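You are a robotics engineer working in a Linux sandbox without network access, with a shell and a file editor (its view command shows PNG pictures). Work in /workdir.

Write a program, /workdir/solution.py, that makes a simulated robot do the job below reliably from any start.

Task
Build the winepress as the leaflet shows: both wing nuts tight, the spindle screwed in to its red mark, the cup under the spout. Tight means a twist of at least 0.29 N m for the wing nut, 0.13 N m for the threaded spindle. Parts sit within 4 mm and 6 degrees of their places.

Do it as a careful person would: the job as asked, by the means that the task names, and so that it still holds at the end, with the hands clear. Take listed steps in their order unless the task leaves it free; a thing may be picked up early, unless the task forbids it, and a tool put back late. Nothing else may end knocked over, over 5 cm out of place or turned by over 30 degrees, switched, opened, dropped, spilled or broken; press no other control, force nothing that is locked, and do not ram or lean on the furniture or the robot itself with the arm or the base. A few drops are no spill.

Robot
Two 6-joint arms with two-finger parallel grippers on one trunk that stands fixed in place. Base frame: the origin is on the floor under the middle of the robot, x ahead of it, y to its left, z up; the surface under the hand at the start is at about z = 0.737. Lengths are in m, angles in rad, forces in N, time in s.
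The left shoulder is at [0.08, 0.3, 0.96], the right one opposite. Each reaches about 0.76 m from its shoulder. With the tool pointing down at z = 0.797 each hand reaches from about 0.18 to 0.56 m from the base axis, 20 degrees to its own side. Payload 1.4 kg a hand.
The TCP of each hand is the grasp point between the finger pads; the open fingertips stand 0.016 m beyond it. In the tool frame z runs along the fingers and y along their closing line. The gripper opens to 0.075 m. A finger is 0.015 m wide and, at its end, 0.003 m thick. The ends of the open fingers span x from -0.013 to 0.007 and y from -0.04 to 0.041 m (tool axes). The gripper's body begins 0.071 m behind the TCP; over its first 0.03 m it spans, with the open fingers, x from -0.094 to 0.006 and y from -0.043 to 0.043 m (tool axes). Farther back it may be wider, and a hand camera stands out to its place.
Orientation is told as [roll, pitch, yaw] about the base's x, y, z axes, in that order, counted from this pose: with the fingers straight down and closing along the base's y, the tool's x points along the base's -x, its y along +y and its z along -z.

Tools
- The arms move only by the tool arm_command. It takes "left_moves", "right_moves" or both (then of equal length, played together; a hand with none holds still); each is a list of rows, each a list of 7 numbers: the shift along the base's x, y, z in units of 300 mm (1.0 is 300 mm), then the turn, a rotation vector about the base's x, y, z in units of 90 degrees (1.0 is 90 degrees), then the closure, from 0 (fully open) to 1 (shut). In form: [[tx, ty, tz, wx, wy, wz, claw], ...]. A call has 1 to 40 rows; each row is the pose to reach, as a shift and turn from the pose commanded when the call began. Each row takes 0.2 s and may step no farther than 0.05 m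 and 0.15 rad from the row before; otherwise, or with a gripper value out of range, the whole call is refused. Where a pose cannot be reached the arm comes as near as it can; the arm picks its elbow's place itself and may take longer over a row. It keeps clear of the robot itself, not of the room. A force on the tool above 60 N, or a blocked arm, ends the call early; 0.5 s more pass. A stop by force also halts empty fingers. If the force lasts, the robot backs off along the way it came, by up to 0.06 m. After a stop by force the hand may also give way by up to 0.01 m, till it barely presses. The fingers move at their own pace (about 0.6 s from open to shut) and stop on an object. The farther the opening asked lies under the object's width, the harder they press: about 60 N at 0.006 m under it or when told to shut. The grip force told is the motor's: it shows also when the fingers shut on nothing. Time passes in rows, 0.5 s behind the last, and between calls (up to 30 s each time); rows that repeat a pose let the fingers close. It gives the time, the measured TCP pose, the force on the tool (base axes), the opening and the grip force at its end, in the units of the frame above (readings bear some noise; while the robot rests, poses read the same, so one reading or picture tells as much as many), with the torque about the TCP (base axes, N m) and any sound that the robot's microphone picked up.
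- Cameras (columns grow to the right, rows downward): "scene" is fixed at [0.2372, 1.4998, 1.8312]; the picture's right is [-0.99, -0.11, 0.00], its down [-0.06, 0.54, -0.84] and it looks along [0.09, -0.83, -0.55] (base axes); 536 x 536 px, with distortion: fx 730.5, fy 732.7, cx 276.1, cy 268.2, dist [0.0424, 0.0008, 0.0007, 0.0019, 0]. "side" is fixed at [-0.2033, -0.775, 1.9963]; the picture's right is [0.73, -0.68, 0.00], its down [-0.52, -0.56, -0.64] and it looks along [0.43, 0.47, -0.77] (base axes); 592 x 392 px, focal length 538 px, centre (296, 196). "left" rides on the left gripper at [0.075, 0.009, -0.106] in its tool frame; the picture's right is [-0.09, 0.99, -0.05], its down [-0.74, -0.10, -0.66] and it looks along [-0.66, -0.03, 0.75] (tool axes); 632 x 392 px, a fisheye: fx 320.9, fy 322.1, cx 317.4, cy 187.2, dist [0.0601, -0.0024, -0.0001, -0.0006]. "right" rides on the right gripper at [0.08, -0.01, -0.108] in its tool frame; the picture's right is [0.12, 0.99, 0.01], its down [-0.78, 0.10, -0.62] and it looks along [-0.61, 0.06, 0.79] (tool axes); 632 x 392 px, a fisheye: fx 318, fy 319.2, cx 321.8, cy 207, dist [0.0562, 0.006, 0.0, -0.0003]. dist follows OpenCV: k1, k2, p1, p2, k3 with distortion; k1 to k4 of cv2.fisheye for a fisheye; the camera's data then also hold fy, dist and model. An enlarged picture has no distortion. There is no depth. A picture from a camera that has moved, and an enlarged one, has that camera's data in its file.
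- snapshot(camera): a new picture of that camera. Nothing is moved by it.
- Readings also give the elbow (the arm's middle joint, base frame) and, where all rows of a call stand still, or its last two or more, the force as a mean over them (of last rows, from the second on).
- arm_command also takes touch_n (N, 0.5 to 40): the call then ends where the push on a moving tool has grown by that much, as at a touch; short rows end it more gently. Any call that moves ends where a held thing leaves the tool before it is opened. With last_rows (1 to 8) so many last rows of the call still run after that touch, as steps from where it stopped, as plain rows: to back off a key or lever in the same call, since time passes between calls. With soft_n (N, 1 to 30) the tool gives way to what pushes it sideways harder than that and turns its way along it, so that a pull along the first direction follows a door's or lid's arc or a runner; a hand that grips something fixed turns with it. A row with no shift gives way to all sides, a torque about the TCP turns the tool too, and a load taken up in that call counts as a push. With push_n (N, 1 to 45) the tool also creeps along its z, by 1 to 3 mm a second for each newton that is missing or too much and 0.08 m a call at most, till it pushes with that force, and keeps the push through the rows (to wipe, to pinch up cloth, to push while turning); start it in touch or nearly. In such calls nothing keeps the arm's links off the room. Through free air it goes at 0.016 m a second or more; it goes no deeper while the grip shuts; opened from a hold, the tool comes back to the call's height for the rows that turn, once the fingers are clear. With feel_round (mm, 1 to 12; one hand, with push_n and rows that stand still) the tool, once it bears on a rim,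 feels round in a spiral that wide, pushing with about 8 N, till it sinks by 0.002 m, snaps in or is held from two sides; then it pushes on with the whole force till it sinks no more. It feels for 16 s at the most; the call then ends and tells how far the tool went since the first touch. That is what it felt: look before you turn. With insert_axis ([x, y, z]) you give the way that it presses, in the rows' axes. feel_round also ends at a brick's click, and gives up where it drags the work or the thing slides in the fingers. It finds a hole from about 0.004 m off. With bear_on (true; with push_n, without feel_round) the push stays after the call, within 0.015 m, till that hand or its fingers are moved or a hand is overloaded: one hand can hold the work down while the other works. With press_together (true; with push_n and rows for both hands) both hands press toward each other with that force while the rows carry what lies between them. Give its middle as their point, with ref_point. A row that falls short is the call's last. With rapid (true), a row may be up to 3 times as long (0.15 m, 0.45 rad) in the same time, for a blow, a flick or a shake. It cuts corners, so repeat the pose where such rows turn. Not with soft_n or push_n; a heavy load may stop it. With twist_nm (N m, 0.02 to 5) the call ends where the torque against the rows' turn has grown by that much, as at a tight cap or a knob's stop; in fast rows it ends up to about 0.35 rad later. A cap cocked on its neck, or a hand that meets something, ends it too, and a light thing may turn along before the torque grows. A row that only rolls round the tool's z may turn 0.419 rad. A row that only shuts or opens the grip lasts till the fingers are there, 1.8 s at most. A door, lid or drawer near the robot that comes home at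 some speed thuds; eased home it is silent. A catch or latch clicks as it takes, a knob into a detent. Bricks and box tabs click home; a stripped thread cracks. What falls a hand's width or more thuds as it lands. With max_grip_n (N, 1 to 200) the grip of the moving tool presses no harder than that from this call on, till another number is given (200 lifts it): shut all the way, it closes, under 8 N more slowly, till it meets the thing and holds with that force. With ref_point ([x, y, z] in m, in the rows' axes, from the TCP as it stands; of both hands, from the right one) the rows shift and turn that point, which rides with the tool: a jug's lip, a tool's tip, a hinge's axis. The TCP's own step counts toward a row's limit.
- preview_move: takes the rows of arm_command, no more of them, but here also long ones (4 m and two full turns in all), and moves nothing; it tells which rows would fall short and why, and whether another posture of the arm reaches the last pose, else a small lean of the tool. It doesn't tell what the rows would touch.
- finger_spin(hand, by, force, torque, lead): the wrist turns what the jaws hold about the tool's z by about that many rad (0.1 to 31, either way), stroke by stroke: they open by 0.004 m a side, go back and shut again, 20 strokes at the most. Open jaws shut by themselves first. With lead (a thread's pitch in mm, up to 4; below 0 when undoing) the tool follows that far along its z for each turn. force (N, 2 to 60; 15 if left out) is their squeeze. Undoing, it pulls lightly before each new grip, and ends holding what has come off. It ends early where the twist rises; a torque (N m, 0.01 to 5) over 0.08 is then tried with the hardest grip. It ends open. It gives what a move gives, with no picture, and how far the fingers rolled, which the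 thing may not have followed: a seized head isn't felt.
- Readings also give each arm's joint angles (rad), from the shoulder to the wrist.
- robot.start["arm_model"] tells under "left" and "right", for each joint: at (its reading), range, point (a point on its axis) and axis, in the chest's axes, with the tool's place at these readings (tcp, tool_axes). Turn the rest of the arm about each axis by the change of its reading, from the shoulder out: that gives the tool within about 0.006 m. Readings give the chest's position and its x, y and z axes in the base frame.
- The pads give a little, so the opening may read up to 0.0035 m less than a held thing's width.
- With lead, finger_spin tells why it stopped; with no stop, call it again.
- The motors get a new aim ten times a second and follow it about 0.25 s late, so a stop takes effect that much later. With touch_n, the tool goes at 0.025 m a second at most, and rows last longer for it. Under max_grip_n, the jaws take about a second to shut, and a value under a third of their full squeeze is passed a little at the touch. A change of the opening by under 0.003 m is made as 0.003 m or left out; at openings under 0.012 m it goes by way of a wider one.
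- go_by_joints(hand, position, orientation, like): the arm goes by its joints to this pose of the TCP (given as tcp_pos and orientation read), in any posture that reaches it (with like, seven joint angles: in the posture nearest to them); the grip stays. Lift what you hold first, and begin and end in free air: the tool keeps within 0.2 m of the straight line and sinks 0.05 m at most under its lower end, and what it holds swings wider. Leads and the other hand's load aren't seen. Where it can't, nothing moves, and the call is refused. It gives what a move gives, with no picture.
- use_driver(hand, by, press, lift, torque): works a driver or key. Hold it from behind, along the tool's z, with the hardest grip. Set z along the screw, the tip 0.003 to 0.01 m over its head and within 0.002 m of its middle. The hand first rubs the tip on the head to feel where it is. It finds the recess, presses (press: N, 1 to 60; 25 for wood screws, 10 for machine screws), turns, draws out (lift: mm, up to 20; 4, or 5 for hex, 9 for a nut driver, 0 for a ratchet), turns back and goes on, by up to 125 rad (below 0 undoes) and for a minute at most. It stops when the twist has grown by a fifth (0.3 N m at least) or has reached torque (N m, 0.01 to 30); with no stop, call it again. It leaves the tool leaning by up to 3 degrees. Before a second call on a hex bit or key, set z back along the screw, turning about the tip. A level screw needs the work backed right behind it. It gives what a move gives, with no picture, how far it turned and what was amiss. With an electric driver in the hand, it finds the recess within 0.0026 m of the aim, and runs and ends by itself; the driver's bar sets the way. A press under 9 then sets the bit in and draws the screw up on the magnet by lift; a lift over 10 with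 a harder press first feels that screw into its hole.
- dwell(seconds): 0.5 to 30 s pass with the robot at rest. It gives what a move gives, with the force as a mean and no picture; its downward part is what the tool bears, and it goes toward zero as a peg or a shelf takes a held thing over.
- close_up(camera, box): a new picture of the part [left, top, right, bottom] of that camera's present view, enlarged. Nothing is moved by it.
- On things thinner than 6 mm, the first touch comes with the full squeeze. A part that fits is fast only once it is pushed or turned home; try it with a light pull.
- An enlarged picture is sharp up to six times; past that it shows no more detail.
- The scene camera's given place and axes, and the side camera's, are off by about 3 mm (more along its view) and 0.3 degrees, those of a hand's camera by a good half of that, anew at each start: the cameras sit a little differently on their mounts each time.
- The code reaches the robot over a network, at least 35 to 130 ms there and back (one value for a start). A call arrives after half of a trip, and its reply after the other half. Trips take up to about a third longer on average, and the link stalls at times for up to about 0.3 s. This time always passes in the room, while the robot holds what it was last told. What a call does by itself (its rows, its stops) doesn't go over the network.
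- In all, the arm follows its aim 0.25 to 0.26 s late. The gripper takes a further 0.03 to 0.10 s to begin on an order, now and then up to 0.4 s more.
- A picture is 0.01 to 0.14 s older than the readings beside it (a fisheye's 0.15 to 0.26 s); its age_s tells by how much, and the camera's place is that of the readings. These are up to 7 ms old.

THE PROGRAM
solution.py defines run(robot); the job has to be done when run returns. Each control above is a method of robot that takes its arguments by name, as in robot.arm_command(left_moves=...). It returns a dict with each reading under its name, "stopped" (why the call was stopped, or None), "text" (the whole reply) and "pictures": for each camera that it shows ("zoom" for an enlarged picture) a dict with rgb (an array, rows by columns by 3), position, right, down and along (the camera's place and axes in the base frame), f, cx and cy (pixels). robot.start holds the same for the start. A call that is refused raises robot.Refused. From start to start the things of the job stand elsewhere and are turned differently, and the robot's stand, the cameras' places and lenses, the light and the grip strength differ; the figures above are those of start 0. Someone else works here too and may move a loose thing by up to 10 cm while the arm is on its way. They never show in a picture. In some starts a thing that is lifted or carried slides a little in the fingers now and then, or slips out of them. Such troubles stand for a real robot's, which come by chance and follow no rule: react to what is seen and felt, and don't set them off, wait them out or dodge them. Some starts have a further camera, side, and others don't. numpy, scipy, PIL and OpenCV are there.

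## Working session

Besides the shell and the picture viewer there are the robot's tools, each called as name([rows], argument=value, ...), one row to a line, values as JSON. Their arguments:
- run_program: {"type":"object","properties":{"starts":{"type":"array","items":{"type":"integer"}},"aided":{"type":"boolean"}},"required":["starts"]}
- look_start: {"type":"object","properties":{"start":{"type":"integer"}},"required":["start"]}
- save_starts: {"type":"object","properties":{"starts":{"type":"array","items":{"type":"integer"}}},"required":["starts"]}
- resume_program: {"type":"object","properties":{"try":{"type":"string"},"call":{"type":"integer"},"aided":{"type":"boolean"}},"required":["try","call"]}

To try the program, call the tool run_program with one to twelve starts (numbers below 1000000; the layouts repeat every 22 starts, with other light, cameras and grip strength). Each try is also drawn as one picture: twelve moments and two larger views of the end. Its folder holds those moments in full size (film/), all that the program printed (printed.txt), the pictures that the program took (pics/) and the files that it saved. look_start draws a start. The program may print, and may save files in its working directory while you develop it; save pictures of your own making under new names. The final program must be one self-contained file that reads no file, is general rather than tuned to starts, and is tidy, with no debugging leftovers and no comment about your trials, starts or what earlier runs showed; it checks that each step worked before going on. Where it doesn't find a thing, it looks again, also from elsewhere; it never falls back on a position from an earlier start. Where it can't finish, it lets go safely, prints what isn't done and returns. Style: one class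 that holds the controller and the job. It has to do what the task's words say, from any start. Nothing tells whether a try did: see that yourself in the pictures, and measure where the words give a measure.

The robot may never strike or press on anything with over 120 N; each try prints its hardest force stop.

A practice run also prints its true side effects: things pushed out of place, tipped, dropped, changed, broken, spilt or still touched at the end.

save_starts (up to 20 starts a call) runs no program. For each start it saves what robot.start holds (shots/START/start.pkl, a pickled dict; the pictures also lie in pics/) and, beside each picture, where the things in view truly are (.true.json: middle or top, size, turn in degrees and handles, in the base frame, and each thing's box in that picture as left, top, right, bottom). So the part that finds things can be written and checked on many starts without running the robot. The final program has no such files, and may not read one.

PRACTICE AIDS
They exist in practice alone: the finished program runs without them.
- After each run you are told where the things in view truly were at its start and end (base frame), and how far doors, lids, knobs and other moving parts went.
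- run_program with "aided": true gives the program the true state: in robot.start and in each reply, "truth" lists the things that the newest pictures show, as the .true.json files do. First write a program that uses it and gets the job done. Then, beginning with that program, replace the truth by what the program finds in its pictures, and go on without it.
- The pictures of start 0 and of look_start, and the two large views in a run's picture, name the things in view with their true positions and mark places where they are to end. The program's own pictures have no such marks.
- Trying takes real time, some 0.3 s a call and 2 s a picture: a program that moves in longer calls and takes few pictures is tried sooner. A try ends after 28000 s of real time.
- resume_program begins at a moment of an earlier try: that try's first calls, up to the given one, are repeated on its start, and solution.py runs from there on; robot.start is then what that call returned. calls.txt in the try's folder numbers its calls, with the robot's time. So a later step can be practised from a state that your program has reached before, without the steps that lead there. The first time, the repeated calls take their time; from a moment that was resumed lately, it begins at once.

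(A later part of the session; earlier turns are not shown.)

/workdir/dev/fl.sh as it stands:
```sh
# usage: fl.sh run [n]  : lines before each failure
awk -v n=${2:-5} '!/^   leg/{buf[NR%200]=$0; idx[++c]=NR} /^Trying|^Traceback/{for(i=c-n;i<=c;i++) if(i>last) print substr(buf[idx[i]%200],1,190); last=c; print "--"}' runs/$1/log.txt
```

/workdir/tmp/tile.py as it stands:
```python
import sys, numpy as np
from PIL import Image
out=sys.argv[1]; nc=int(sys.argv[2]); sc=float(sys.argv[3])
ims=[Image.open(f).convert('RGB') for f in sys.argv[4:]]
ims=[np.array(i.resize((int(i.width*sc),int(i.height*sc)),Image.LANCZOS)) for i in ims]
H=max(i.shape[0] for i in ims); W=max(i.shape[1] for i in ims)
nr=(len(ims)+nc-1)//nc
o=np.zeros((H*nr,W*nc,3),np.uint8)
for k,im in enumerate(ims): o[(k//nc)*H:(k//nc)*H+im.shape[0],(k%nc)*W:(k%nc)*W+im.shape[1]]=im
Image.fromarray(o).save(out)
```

```bash
cd /workdir && cat dev/aids.py; for s in 23 31 33; do echo == $s; bash dev/fl.sh 044_start$s 6 | head -60; done
```

```text
import pickle, json, time, sys, os, glob as _g
from PIL import Image
np.set_printoptions(precision=2,suppress=True,linewidth=170)
def draw(view,outlines,sc=1):
    im=cv2.resize(view.picture['rgb'],None,fx=sc,fy=sc,interpolation=cv2.INTER_CUBIC)
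    for o in outlines:
        if o.view is not view or not len(o): continue
        uv=(view.project(o.body.point(o.local))+0.5)*sc-0.5
        for k,u in enumerate(uv):
            c=(255,255,0) if o.match is None else ((0,255,255) if o.match[k]>0.4 else (255,0,255))
            if np.abs(u).max()<9000: cv2.circle(im,(int(u[0]*16),int(u[1]*16)),6,c,-1,cv2.LINE_AA,4)
    return im
def tile(ims,nc,f='/workdir/tmp/m1.png'):
    H=max(i.shape[0] for i in ims); W=max(i.shape[1] for i in ims); nr=(len(ims)+nc-1)//nc
    o=np.zeros((H*nr,W*nc,3),np.uint8)
    for k,im in enumerate(ims): o[(k//nc)*H:(k//nc)*H+im.shape[0],(k%nc)*W:(k%nc)*W+im.shape[1]]=im
    Image.fromarray(o).save(f)
def truth(i):
    seen={}
    for f in _g.glob(f'/workdir/shots/{i}/pics/*.true.json'):
        for t in json.load(open(f))['things']: seen[(t['name'],tuple(t['centre']))]=t
    return list(seen.values())
def tw(t): return np.r_[t[:3]/MM,t[3:]/DEG].round(1)
Builder.note=lambda s,*a,**k: print(*a,flush=True,**k)
class Fake:
    def __init__(s,start): s.start=start
def survey_of(i):
    log=pickle.load(open(sorted(_g.glob(f'/workdir/runs/00[89]_start{i}/survey.pkl'))[-1],'rb'))
    b=Builder(Fake(log['start'])); A={a.name:a for a in b.arms}
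    return b,[(A[n],View(p,Body('h',gripper_shape(4),read),A[n].mount)) for n,read,p in log['shots']],log
def true_scale(i):
    t={x['name']:x for x in truth(i)}
    return t['cross beam']['size'][0]/0.216, t['slotted foot ring']['foot_top_z'][0]
NAMES={'slotted foot ring':'foot ring','beech stave':'stave','grooved top ring':'top ring','pressing plate':'plate','cross beam':'beam','juice cup':'cup','wing nut':'wing nut'}
def true_world(i):
    sc,z=true_scale(i); out=[]
    for t in truth(i):
        n=NAMES[t['name']]
        if n!='wing nut': out.append(Body(n,SHAPES[n],pose((*t['centre'][:2],z+(n=='stave')*0.006*sc))@turn(z=t['yaw']*DEG),scale=sc*MM))
    return out
import io
class _P(pickle.Pickler):
    def persistent_id(s,o):
        if isinstance(o,Shape):
            return next((('S',n) for n,x in SHAPES.items() if x is o),None)
        if isinstance(o,type) and o.__name__ in('Body','Arm','Shape','Solid','View','Grasp','Outline','Plan'): return ('C',o.__name__)
class _U(pickle.Unpickler):
    def persistent_load(s,k): return SHAPES[k[1]] if k[0]=='S' else globals()[k[1]]
def dumps(o): f=io.BytesIO(); _P(f).dump(o); return f.getvalue()
def loads(d): return _U(io.BytesIO(d)).load()
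def dump(b): return dumps({k:v for k,v in b.__dict__.items() if k!='robot'})
def restore(f,robot=None,cls=None):
    cls=cls or Builder; b=cls.__new__(cls); b.__dict__.update(loads(pickle.load(open(f,'rb')))); b.robot=robot
    for k,v in dict(misses=[],surveys=1).items(): b.__dict__.setdefault(k,v)
    for a in b.arms:
        a.__dict__.pop("socket",None); a.__dict__.setdefault("squeeze",0); a.limits[4]=(-1.35,1.35)
        if a.aim.ndim==2:
            a.aim=a.inverse(a.aim); a.lead=np.zeros(6); a.droop=np.array([0,-6,22,-21,0,0])*1e-3; a.command=a.forward(a.aim-a.droop)
    return b
def why(b,arm,T,opening,ignore=()):
    q=arm.solve(T); B=arm.balls(q,opening); w=np.clip(0.15*norm(B[:,:3]-T[:3,3],axis=1),0.004,0.02); g=b.gaps(B,ignore); k=np.argmin(g/w)
    body=min([x for x in b.scene+[b.trunk] if x not in ignore],key=lambda x:x.distance(B[k:k+1,:3])[0])
    return f"slack {arm.slack(q):.2f} gap {g[k]*1e3:.1f}/{w[k]*1e3:.0f} ball {(carry(inv(T),B[k,:3])*1e3).round()} {body.name}"
class _P(pickle.Pickler):
    def persistent_id(s,o):
        if isinstance(o,Shape): return next((('S',n) for n,x in SHAPES.items() if x is o),None)
        if isinstance(o,type) and o.__name__ in('Body','Arm','Shape','Solid','View','Grip','Outline'): return ('C',o.__name__)
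class Counting:
    """dev proxy: counts calls"""
    def __init__(s,robot,n=0): s.r=robot; s.n=n; s.start=robot.start; s.Refused=robot.Refused; s.last=robot.start
    def __getattr__(s,k):
        f=getattr(s.r,k)
        def g(**a):
            s.n+=1; r=f(**a)
            if 'clock' in r: s.last=r
            odd=[l.replace('; the commanded pose is now the measured one','; =m') for l in r['text'].split('\n') if l and not l.startswith(('stops so far','clock','left_','right_','chest','left joints','right joints'))]
            if odd and k not in('snapshot','close_up'): print(f'  [{s.n}',*odd,end=']\n')
            return r
        return g
def mark(b,label):
    pickle.dump(dump(b),open(f'cp_{b.robot.n}.pkl','wb')); print(f'## {label}: call {b.robot.n} t={b.robot.last.get("clock")}',flush=True)
def begin(robot,cp=None):
    if not cp: return Builder(Counting(robot))
    run,n=cp; return restore(_g.glob(f'/workdir/runs/{run}*/cp_{n}.pkl')[0],Counting(robot,n))
_look=Builder.look
QUIET=False
def _look2(s,views,doubts,marks=(),reach=0.005,sure=0.45):
    h0=[a.hand.pose for a in s.arms]; p0=[p.local for p in doubts]
    r=_look(s,views,doubts,marks,reach,sure); n=getattr(s.robot,'n',0); o=s.__dict__.pop('outlines')
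    if not QUIET: print(f'  look{n}',*[f'{a.name[0]}{tw(offset(h,a.hand.pose))}' for a,h in zip(s.arms,h0) if views[0].carrier is a.hand],*[f'{p.name[:4]}{tw(offset(q,p.local))}' for p,q in zip(doubts,p0)],*['%d/%d'%t for t in s.tries])
    tile([draw(v,o) for v in views],len(views),f'look{n}.jpg')
    return r
Builder.look=_look2
def tw(t): return '['+' '.join(f'{x:.1f}' for x in t[:3]/MM)+'|'+' '.join(f'{x:.1f}' for x in t[3:]/DEG)+']'
def pic(run,n):
    f=_g.glob(f'/workdir/runs/{run}*/pics/{n:03d}_*.png')[0]; p=json.load(open(f[:-3]+'json')); p['rgb']=np.array(Image.open(f).convert('RGB')); return p
def cp(run,n): return restore(_g.glob(f'/workdir/runs/{run}*/cp_{n}.pkl')[0])
def plot(series,W=1250,H=130,lim=None,label=''):
    im=np.full((H,W,3),255,np.uint8); lo,hi=lim or (min(np.min(s) for s in series),max(np.max(s) for s in series))
    Y=lambda y:(H-4-(np.asarray(y)-lo)/(hi-lo+1e-9)*(H-8)); cv2.line(im,(0,int(Y(0))),(W,int(Y(0))),(200,200,200)); im[-1]=0
    for s,c in zip(series,((0,0,0),(255,0,0),(0,150,0),(0,0,255),(200,150,0))):
        P=np.c_[np.linspace(3,W-3,len(s)),Y(s)]; cv2.polylines(im,[(P*16).astype(np.int32)],False,c,1,cv2.LINE_AA,4)
    cv2.putText(im,f'{label} {lo:.1f}..{hi:.1f}',(2,10),0,0.35,(0,0,0)); return im
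def resync(b,n):
    b.robot.n=n
    for a in b.arms:
        a.update(b.robot.start); a.aim=a.joints; a.command=a.forward(a.aim+a.lead-a.droop)
def topview(b,extra=(),px=420):
    X,Y=np.meshgrid(np.linspace(.95,.15,int(.8*px)),np.linspace(.65,-.7,int(1.35*px)),indexing='ij'); P=np.c_[X.ravel(),Y.ravel(),0*X.ravel()+.75]; e=np.array([.5,0,20.])
    d,c,n=cast(b.scene+[b.trunk]+list(extra),e,unit(P-e)); C=np.array([x or (255,255,255) for x in COLOURS.values()],np.uint8)
    return C[c].reshape(*X.shape,3)
def who(b,arm,q,only=None):
    load = None if arm.held is None else arm.held.skin(arm.held.local)
    B=arm.balls(q,arm.opening,load); bodies=only or [x for x in b.scene+[b.trunk] if x is not arm.held]
    G=np.array([x.distance(B[:,:3],0.2)-B[:,3] for x in bodies]); i,k=np.unravel_index(G.argmin(),G.shape)
    return f'{G.min()*1e3:.0f} ball{k}{(B[k]*1e3).round().astype(int).tolist()} {bodies[i].name} other {b.other(arm).apart(B)*1e3-40:.0f}'
class _P(pickle.Pickler):
    def persistent_id(s,o):
        if isinstance(o,Shape): return next((('S',n) for n,x in SHAPES.items() if x is o),None)
        if isinstance(o,View): return ('V',{k:v for k,v in o.picture.items() if k!='rgb'},o.picture['rgb'].shape,o.carrier,o.mount)
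        if isinstance(o,type) and o.__name__ in('Body','Arm','Shape','Solid','View','Grip','Outline','Move'): return ('C',o.__name__)
class _U(pickle.Unpickler):
    def persistent_load(s,k):
        if k[0]=='V':
            p=dict(k[1]); p['rgb']=np.array(Image.open(p['file']).convert('RGB')) if 'file' in p else np.zeros(k[2],np.uint8); return View(p,k[3],k[4])
        return SHAPES.get(k[1]) if k[0]=='S' else globals()[k[1]]
_ga=Counting.__getattr__
def _ga2(s,k):
    g=_ga(s,k)
    def h(**a):
        r=g(**a)
        for p in (r.get('pictures') or {}).values():
            os.makedirs('rec',exist_ok=True); p['file']=os.path.abspath(f'rec/p{s.n}.png'); cv2.imwrite(p['file'],p['rgb'][...,::-1],[cv2.IMWRITE_PNG_COMPRESSION,1])
        if r.get('pictures') and r.get('truth'): s.__dict__['true']=r['truth']
        return r
    return h
Counting.__getattr__=_ga2
def recorded(name):
    f=getattr(Builder,name)
    def g(s,*a,**k):
        if not isinstance(s.robot,Counting): return f(s,*a,**k)
        n0=s.robot.n; d=dumps(({k:v for k,v in s.__dict__.items() if k!='robot'},a,k)); shots=[]; sh=Builder.shoot
        def shoot(*x,**y): v=sh(s,*x,**y); shots.append({k:v for k,v in v.picture.items() if k!='rgb'}); return v
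        s.shoot=shoot
        try: return f(s,*a,**k)
        finally:
            del s.shoot; os.makedirs('rec',exist_ok=True); pickle.dump((d,shots,s.robot.__dict__.get('true')),open(f'rec/{name}{s.robot.n}.pkl','wb'))
    setattr(Builder,name,g)
for _n in ('inspect','sight','get_bearings'): recorded(_n)
def replay(f):
    """-> builder (whose shoot gives the recorded pictures), args, kwargs, truth"""
    d,shots,true=pickle.load(open(f,'rb')); st,a,k=loads(d); b=Builder.__new__(Builder); b.__dict__.update(st); b.robot=None; it=iter(shots*9)
    def shoot(arm,*x,**y): p=dict(next(it)); p['rgb']=np.array(Image.open(p['file']).convert('RGB')); return View(p,arm.hand,arm.mount)
    if 'inspect' in f and isinstance(a[1],Body): a=a[:1]+a[2:]
    b.shoot=shoot; return b,a,k,true

def rezero(b):
    for a in b.arms: a.droop=np.array([0,-5,18,-18,0,0])*1e-3; a.aim=a.joints; a.command=a.forward(a.aim+a.lead-a.droop)
def views_of(i):
    d,V=pickle.load(open(f'/workdir/state/views{i}.pkl','rb')); b=Builder.__new__(Builder); b.__dict__.update(loads(d)); b.robot=None
    return b,[View(p,Body('hand',gripper_shape(4),l),m) for p,l,m in V]
def chartpic(c,layer=1):
    M=np.linalg.inv(np.array([[1,0.4,0.12],[-1,0.4,0.12],[0,-0.8,0.12]])); im=np.clip(np.exp((c.tones[layer]+TONES[PAINT['green']])@M)-10,0,255)
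    return (im*(0.45+0.55*(c.open&(c.known[0,...,0]>.3)))[...,None]).astype(np.uint8)[::-1,::-1].copy()
== 23
  look96 r[1.1 0.6 0.6|0.1 0.1 -0.0] foot[-1.4 0.5 -0.4|0.5 0.1 -0.0] 56/59
seat [0.6 -0.7 -0.4|0.2 0.0 -0.0]
## set the foot ring real 290: call 96 t=175.1
plan stave 1.9 right 90 64 0; -;
  look100 r[1.1 -3.0 -1.2|0.6 0.2 -0.2] stav[0.0 -0.0 0.2|0.9 0.3 0.6] rack[-0.1 0.9 -0.2|0.4 0.3 -0.3] 63/57
  look102 r[0.9 -0.4 -0.0|0.1 0.1 -0.1] stav[-0.1 -0.0 0.1|0.2 0.2 0.1] rack[-0.0 -0.6 0.2|-0.4 -0.2 -0.0] 67/62
Trying to set stave 1: the fingers do not get around the stave.
--
  look314 r[1.0 -1.8 0.4|0.2 0.1 -0.1] stav[-0.6 1.3 -0.1|-0.2 -0.1 -0.0] 67/62
seat [0.1 0.0 -0.1|-0.4 -0.0 -0.0]
## set stave 4 real 799: call 314 t=502.8
plan stave 3.3 left 0 76 0; -;
  look318 l[-0.2 0.0 0.2|-0.1 -0.0 -0.5] stav[0.1 0.3 -0.4|-0.2 -0.1 0.3] rack[0.9 -0.7 0.0|-0.0 0.0 0.0] 70/60
  look320 l[0.5 -0.1 0.2|0.1 -0.0 -0.1] stav[0.0 0.2 0.0|0.2 0.0 -0.2] rack[0.5 0.3 0.1|-0.0 0.1 -0.1] 76/57
Trying to set stave 5: the fingers do not get around the stave.
--
wing nut 1.48 0 [0.399, 0.049, 0.746]; plan wing nut -; 3.3 right 0 18 0;
  look1116 r[0.3 2.6 -3.6|-0.2 -0.1 -0.4] wing[-0.3 -0.1 -0.4|-0.0 0.1 -0.1] 68/67
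  look1118 r[0.2 0.5 -0.6|0.0 -0.0 0.0] wing[-0.3 0.0 -0.0|0.0 -0.4 0.0] 63/65
closed 14.9 43.6 [0.1 -1.1 -5.5|0.1 -0.2 -0.3]
in hand [-2.2 0.5 -4.6|-0.2 -0.8 0.2]
  look1127 r[-0.9 0.1 -0.2|0.0 -0.2 0.1] 65/65
Trying to tighten the right wing nut: the wing nut is not seen from nearby.
--
== 31
line up [0.8 -0.3 -1.2|-0.2 -0.3 -0.1]
seek [-1.2 1.4 -4.6|0.4 0.2 0.0] [-1.6  1.3 -1.2]
  look612 l[-0.5 0.4 -0.7|-0.1 -0.0 0.0] top [-0.0 -0.0 0.0|-0.0 -0.0 0.0] 67/58
seat [-2.3 3.5 0.5|1.0 0.6 -0.0]
  look617 l[-0.1 -1.3 0.4|0.2 -0.0 0.1] top [-0.5 -1.5 -0.5|-1.3 -0.7 0.0] 69/60
seat [-3.2 4.0 -0.5|0.1 0.1 -0.0]
Trying to set the top ring: the top ring does not sit in its place.
--
== 33
seat [-0.3 0.4 0.3|-0.1 -0.3 -0.0]
  look132 r[1.1 0.4 0.7|0.0 0.1 -0.1] stav[0.0 0.3 -0.6|0.7 0.0 -0.0] 73/57
seat [-0.3 0.7 -0.6|0.5 -0.3 0.0]
## set stave 1 real 358: call 132 t=196.0
plan stave 2.4 right 0 32 0; -;
  look136 r[2.9 -0.0 0.9|0.1 0.5 -0.4] stav[-0.0 0.0 0.0|-0.0 -0.0 -0.0] rack[-0.7 -2.4 0.1|-0.0 -0.2 0.2] 0/58 0/58 1/58
Trying to set stave 2: the stave is not where it was.
--
seat [-0.6 0.4 -0.1|0.1 0.3 -0.0]
  look532 r[0.8 -1.0 2.2|0.2 0.1 -0.0] stav[0.4 -0.3 -0.7|0.2 -0.4 -0.6] 58/54
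seat [-0.3 0.2 -0.7|0.4 -0.0 0.0]
## set stave 9 real 1267: call 532 t=747.0
stave 0.84 0.36 [0.386, 0.127, 0.794]; plan stave 1.9 left 0 43 0; -;
  look541 l[0.1 0.9 0.6|-0.1 0.2 0.1] stav[0.9 -1.6 -0.8|0.0 2.1 -4.2] 28/47 28/48 24/47
Trying to set stave 10: the stave is not where it was.
--
## FAIL: call 541 t=770.3
top ring 1.55 0 [0.586, 0.188, 0.752]; beam 1.48 0 [0.609, -0.477, 0.756]; plate 1.43 0 [0.512, 0.398, 0.773]; block 1.59 0 [0.398, -0.524, 0.762]; stave 0.64 0.65 [0.783, 0.558, 0.781]; win
## FAIL: call 567 t=811.9
top ring 1.54 0 [0.586, 0.188, 0.751]; beam 1.48 0 [0.608, -0.477, 0.756]; plate 1.42 0 [0.514, 0.397, 0.773]; block 1.65 0 [0.398, -0.524, 0.762]; stave 0.7 0.72 [0.83, -0.665, 0.757]; wing
## FAIL: call 593 t=879.3
top ring 1.57 0 [0.586, 0.188, 0.752]; beam 1.41 0 [0.609, -0.477, 0.756]; plate 1.43 0 [0.514, 0.397, 0.773]; block 1.64 0 [0.399, -0.524, 0.762]; stave 0.61 0.58 [0.762, 0.54, 0.781]; wing
Traceback (most recent call last):
--
```

```bash
cd /workdir && grep -n -A14 "look1116" runs/044_start23/log.txt | cut -c1-220; ls runs/044_start23/rec | grep -E "^p11[1-4]" ; sed -n 1119,1136p runs/044_start23/calls.txt | cut -c1-200; cd runs/044_start23/rec; python3 /workdir/tmp/tile.py /workdir/tmp/m1.png 2 1 $(ls p1118.png p1127.png p113[0-9].png | head -4)
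```

```text
575:  look1116 r[0.3 2.6 -3.6|-0.2 -0.1 -0.4] wing[-0.3 -0.1 -0.4|-0.0 0.1 -0.1] 68/67
576-  look1118 r[0.2 0.5 -0.6|0.0 -0.0 0.0] wing[-0.3 0.0 -0.0|0.0 -0.4 0.0] 63/65
577-closed 14.9 43.6 [0.1 -1.1 -5.5|0.1 -0.2 -0.3]
578-in hand [-2.2 0.5 -4.6|-0.2 -0.8 0.2]
579-   leg [-1.52  0.65  2.51]
580-   leg [-0.72 -0.45  0.81]
581-  look1127 r[-0.9 0.1 -0.2|0.0 -0.2 0.1] 65/65
582-   leg [2.33 1.35 0.97]
583-   leg [-1.5   0.18  0.21]
584-Trying to tighten the right wing nut: the wing nut is not seen from nearby.
585-## FAIL: call 1136 t=1647.2
586-   leg [4.33 0.27 1.19]
587-   leg [-0.47  1.33  1.59]
588-   leg [ 2.24 -0.37 -0.58]
589-   leg [-1.75 -1.73  0.45]
p1110.png
p1112.png
p1116.png
p1118.png
p112.png
p1127.png
p1134.png
p1136.png
p114.png
p1142.png
p1144.png
p1146.png
p1148.png
1119 1618.0 s arm_command
1120 1619.0 s arm_command
1121 1620.1 s arm_command
1122 1621.3 s arm_command
1123 1627.2 s arm_command
1124 1629.0 s arm_command
1125 1632.3 s arm_command
1126 1633.8 s arm_command
1127 1633.9 s snapshot
1128 1635.7 s arm_command
1129 1637.7 s arm_command
1130 1638.6 s arm_command
1131 1639.8 s arm_command
1132 1641.5 s arm_command
1133 1643.9 s arm_command
1134 1644.0 s snapshot
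1135 1647.2 s arm_command
1136 1647.3 s snapshot
```

View /workdir/tmp/m1.png

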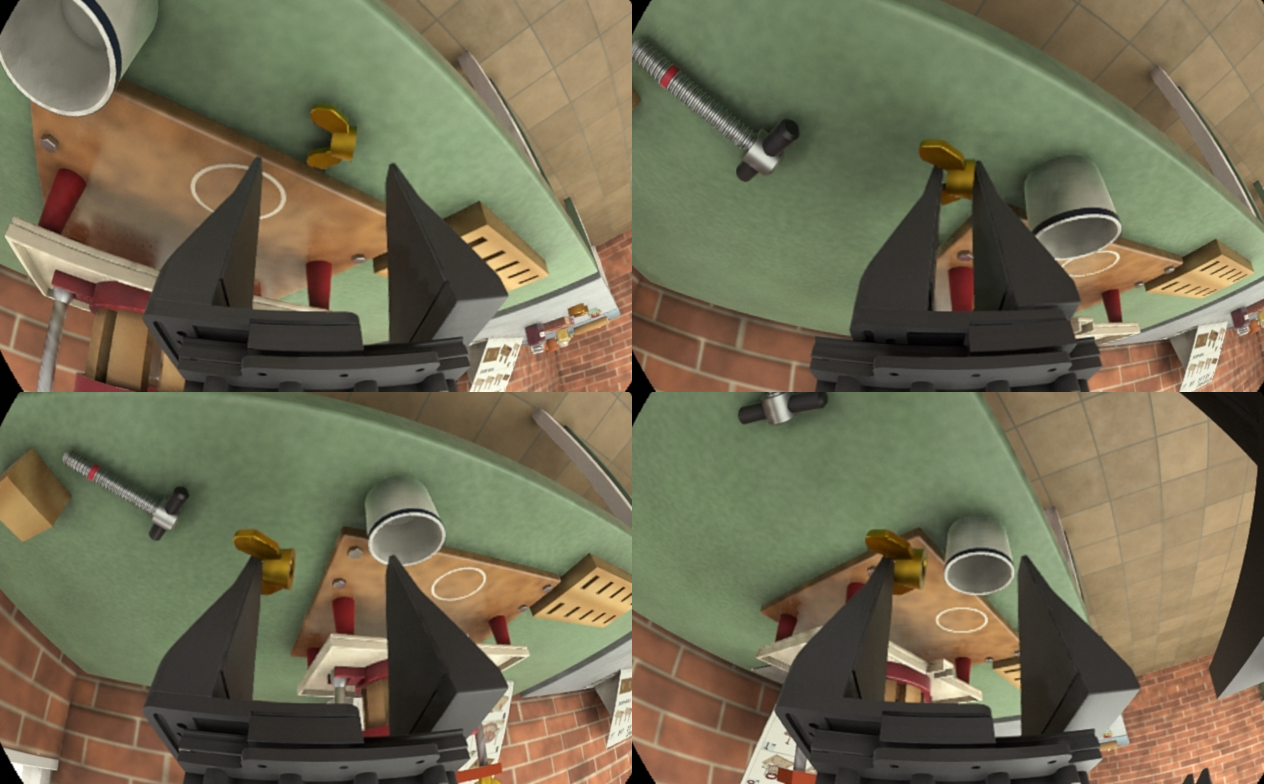

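```bash
cd /workdir/runs/044_start33 && ls | grep -v -E "^(look|cp_)"; grep -n "stave" printed.txt | head -5 | cut -c1-600; ls rec | grep -E "^p(10[0-9]|13[0-9]|53[0-9]|54[0-9]).png" | tr '\n' ' '; python3 /workdir/tmp/tile.py /workdir/tmp/m1.png 2 1 $(ls look9*.jpg look10*.jpg | tail -3 | head -1) look136.jpg rec/p537.png look541.jpg; grep -v "^   leg" log.txt | sed -n '/set stave 1 real/,/set stave 2 real/p' | cut -c1-400 | head -12
```

```text
calls.txt
film
film.png
log.txt
pics
printed.txt
rec
solution.py
1:last: set stave 9 @136 stave is not where it was. @541 stave is not where it was. @567 a pose is out of left arm's reach @593 a pose is out of right arm's reac CRASH TypeError("'int' object is not subscriptable") real 1653
p104.png p108.png p109.png p131.png p132.png p136.png p531.png p532.png p535.png p537.png p541.png p547.png p549.png ## set stave 1 real 358: call 132 t=196.0
plan stave 2.4 right 0 32 0; -;
  look136 r[2.9 -0.0 0.9|0.1 0.5 -0.4] stav[-0.0 0.0 0.0|-0.0 -0.0 -0.0] rack[-0.7 -2.4 0.1|-0.0 -0.2 0.2] 0/58 0/58 1/58
Trying to set stave 2: the stave is not where it was.
## FAIL: call 136 t=206.9
top ring 1.54 0 [0.586, 0.188, 0.752]; beam 1.47 0 [0.608, -0.478, 0.756]; plate 1.46 0 [0.513, 0.396, 0.773]; block 1.64 0 [0.398, -0.525, 0.762]; stave 0.79 0.66 [0.407, 0.135, 0.786]; wing nut 1.49 0 [0.326, -0.209, 0.751]; wing nut 1.29 0.75 [0.35, -0.11, 0.751]; spindle 1.23 0.0 [0.397, -0.412, 0.752]; cup 1.3 0.33 [0.316, -0.0, 0.765]; plan stave 2.7 right 0 32 0; -;
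  look166 r[1.9 -1.6 2.4|0.4 0.3 -0.4] stav[0.0 0.3 0.1|0.2 0.4 0.6] rack[-0.3 0.1 0.1|-0.1 -0.1 0.0] 66/60
  look168 r[0.6 -0.3 0.3|0.1 0.0 -0.0] stav[0.0 0.2 0.0|0.1 0.9 0.1] rack[0.4 -0.3 0.1|-0.0 0.0 0.0] 68/60
closed 9.0 9.9 [1.3 -0.1 1.9|0.1 -0.1 0.2]
  look174 r[0.0 0.0 0.0|0.0 0.0 0.0] stav[1.5 0.8 0.9|0.3 -2.4 0.3] 61/61
in hand [0.6 -0.1 -1.4|-0.3 -2.5 -0.1]
  look180 r[0.2 -1.1 -1.8|0.4 0.1 -0.0] stav[-1.6 -0.0 1.0|0.1 1.0 0.2] foot[0.4 -0.2 -0.0|0.0 -0.0 -0.0] 66/58
```

View /workdir/tmp/m1.png

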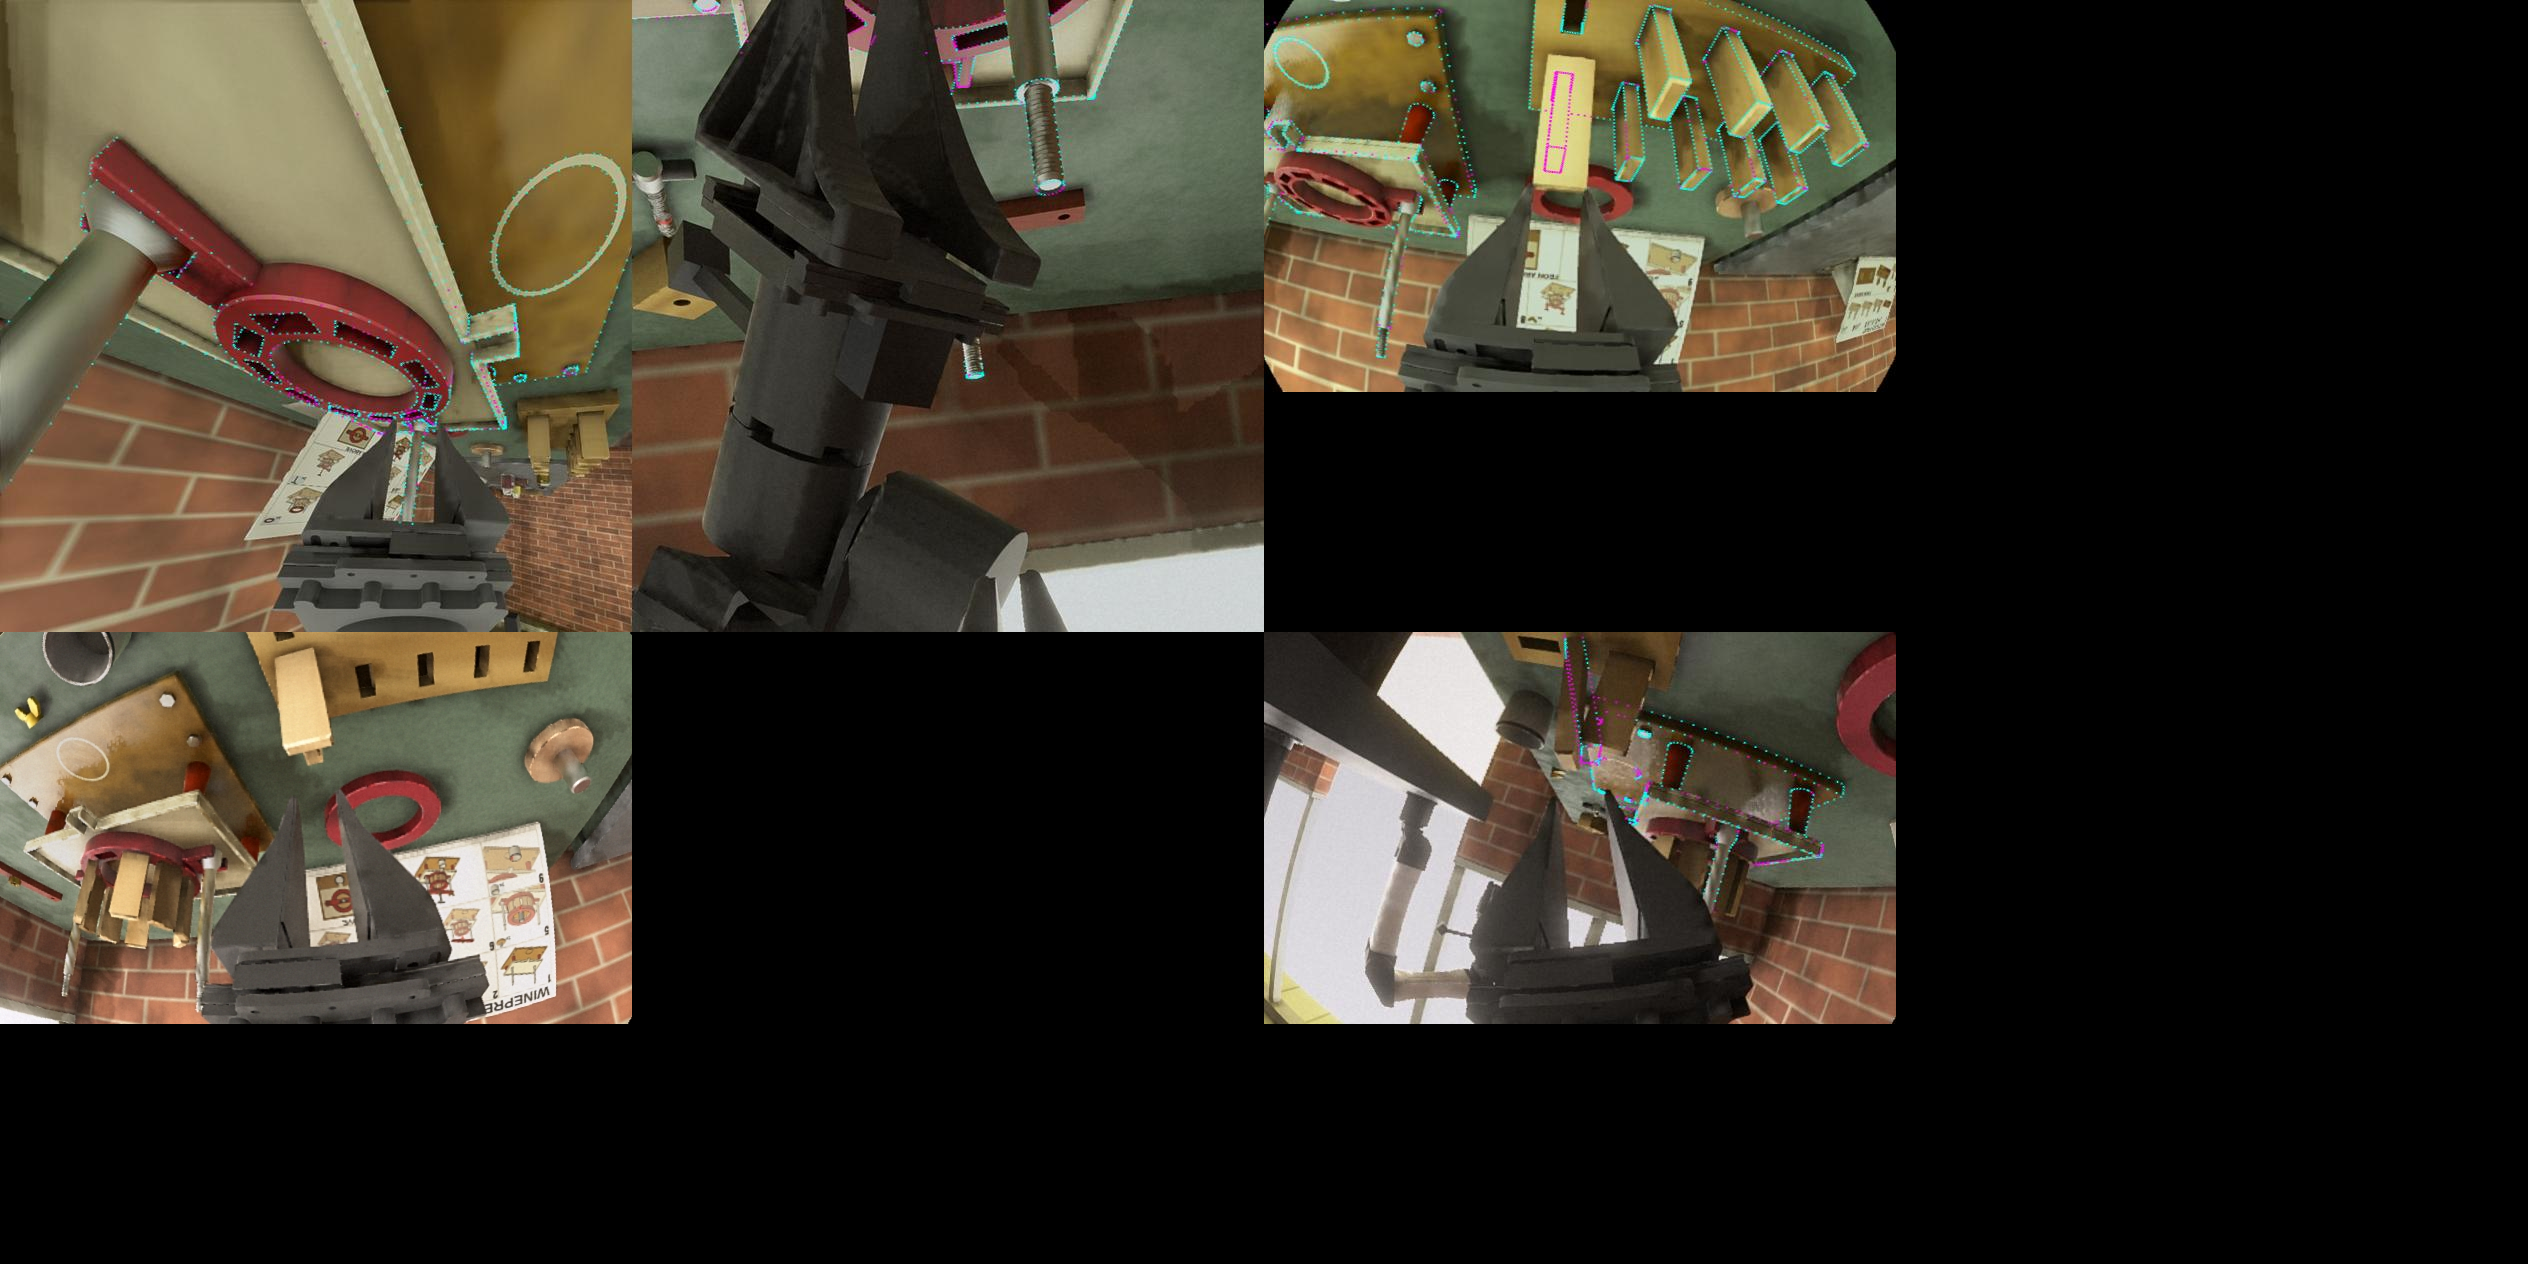

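```bash
cd /workdir/runs/044_start33 && grep -v "^   leg" log.txt | sed -n '/set the foot ring real/,/set stave 1 real/p' | cut -c1-200; ls rec | grep -E "^p1[0-3][0-9].png" | tr '\n' ' '; python3 /workdir/tmp/tile.py /workdir/tmp/m1.png 3 0.7 $(ls rec/p11[0-9].png rec/p12[0-9].png | head -3) rec/p131.png rec/p132.png rec/p136.png
```

```text
## set the foot ring real 279: call 93 t=153.0
plan stave 1.3 right 90 48 0; -;
  look97 r[1.5 -1.5 -0.2|0.4 0.4 -0.3] stav[-0.1 -0.0 -0.0|0.8 -0.1 -0.0] rack[1.4 3.5 0.0|0.1 0.2 -0.1] 66/61
  look99 r[1.5 -0.3 -1.0|0.0 -0.0 0.4] stav[-0.0 -0.1 -0.1|0.4 0.1 -0.3] rack[-1.4 -0.3 -0.2|0.2 0.3 -0.1] 63/61
closed 24.8 25.7 [-0.5 0.9 -0.1|-0.2 0.1 -0.1]
  look104 r[0.0 0.0 0.0|0.0 0.0 0.0] stav[0.9 -1.2 2.3|-1.3 -0.6 0.4] 68/68
in hand [-2.0 0.0 -1.8|0.0 1.4 -0.6]
  look110 r[-1.1 0.4 -1.2|0.0 -0.3 -0.2] stav[-0.3 -0.5 0.2|0.2 0.2 0.3] foot[0.8 0.4 -0.0|0.0 -0.0 0.1] 69/59
line up [1.3 1.5 -14.2|-0.3 -0.2 -0.8]
  look116 r[0.6 0.2 0.3|0.1 0.0 0.0] stav[-0.0 0.4 0.0|0.1 -0.0 -0.0] foot[0.2 0.1 -0.0|-0.0 0.0 0.0] 75/57
line up [-1.2 1.2 2.9|0.2 0.2 0.1]
  look120 r[0.0 -0.7 0.2|0.2 -0.0 0.0] stav[-0.0 -0.0 -0.0|-0.1 0.0 0.0] foot[0.1 0.0 0.0|-0.0 -0.0 0.1] 74/57
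line up [-0.5 -0.1 -0.2|0.1 0.2 0.2]
seek [-0.2 0.6 -2.9|0.1 -0.2 0.1] [-0.9 -0.2  2. ]
  look124 r[0.5 -0.2 0.4|0.1 0.1 -0.0] stav[-0.1 -0.1 -0.1|-0.2 0.1 0.1] 74/56
seek [-0.5 0.3 -5.3|-0.0 -0.2 0.3] [-2.7 -1.6 -0.9]
  look127 r[-1.9 -0.3 -0.7|0.1 -0.3 0.0] stav[-0.0 -0.8 0.0|-0.3 0.1 -0.1] 72/55
seat [-0.3 0.4 0.3|-0.1 -0.3 -0.0]
  look132 r[1.1 0.4 0.7|0.0 0.1 -0.1] stav[0.0 0.3 -0.6|0.7 0.0 -0.0] 73/57
seat [-0.3 0.7 -0.6|0.5 -0.3 0.0]
## set stave 1 real 358: call 132 t=196.0
p104.png p108.png p109.png p110.png p115.png p116.png p119.png p120.png p123.png p124.png p126.png p127.png p131.png p132.png p136.png 
```

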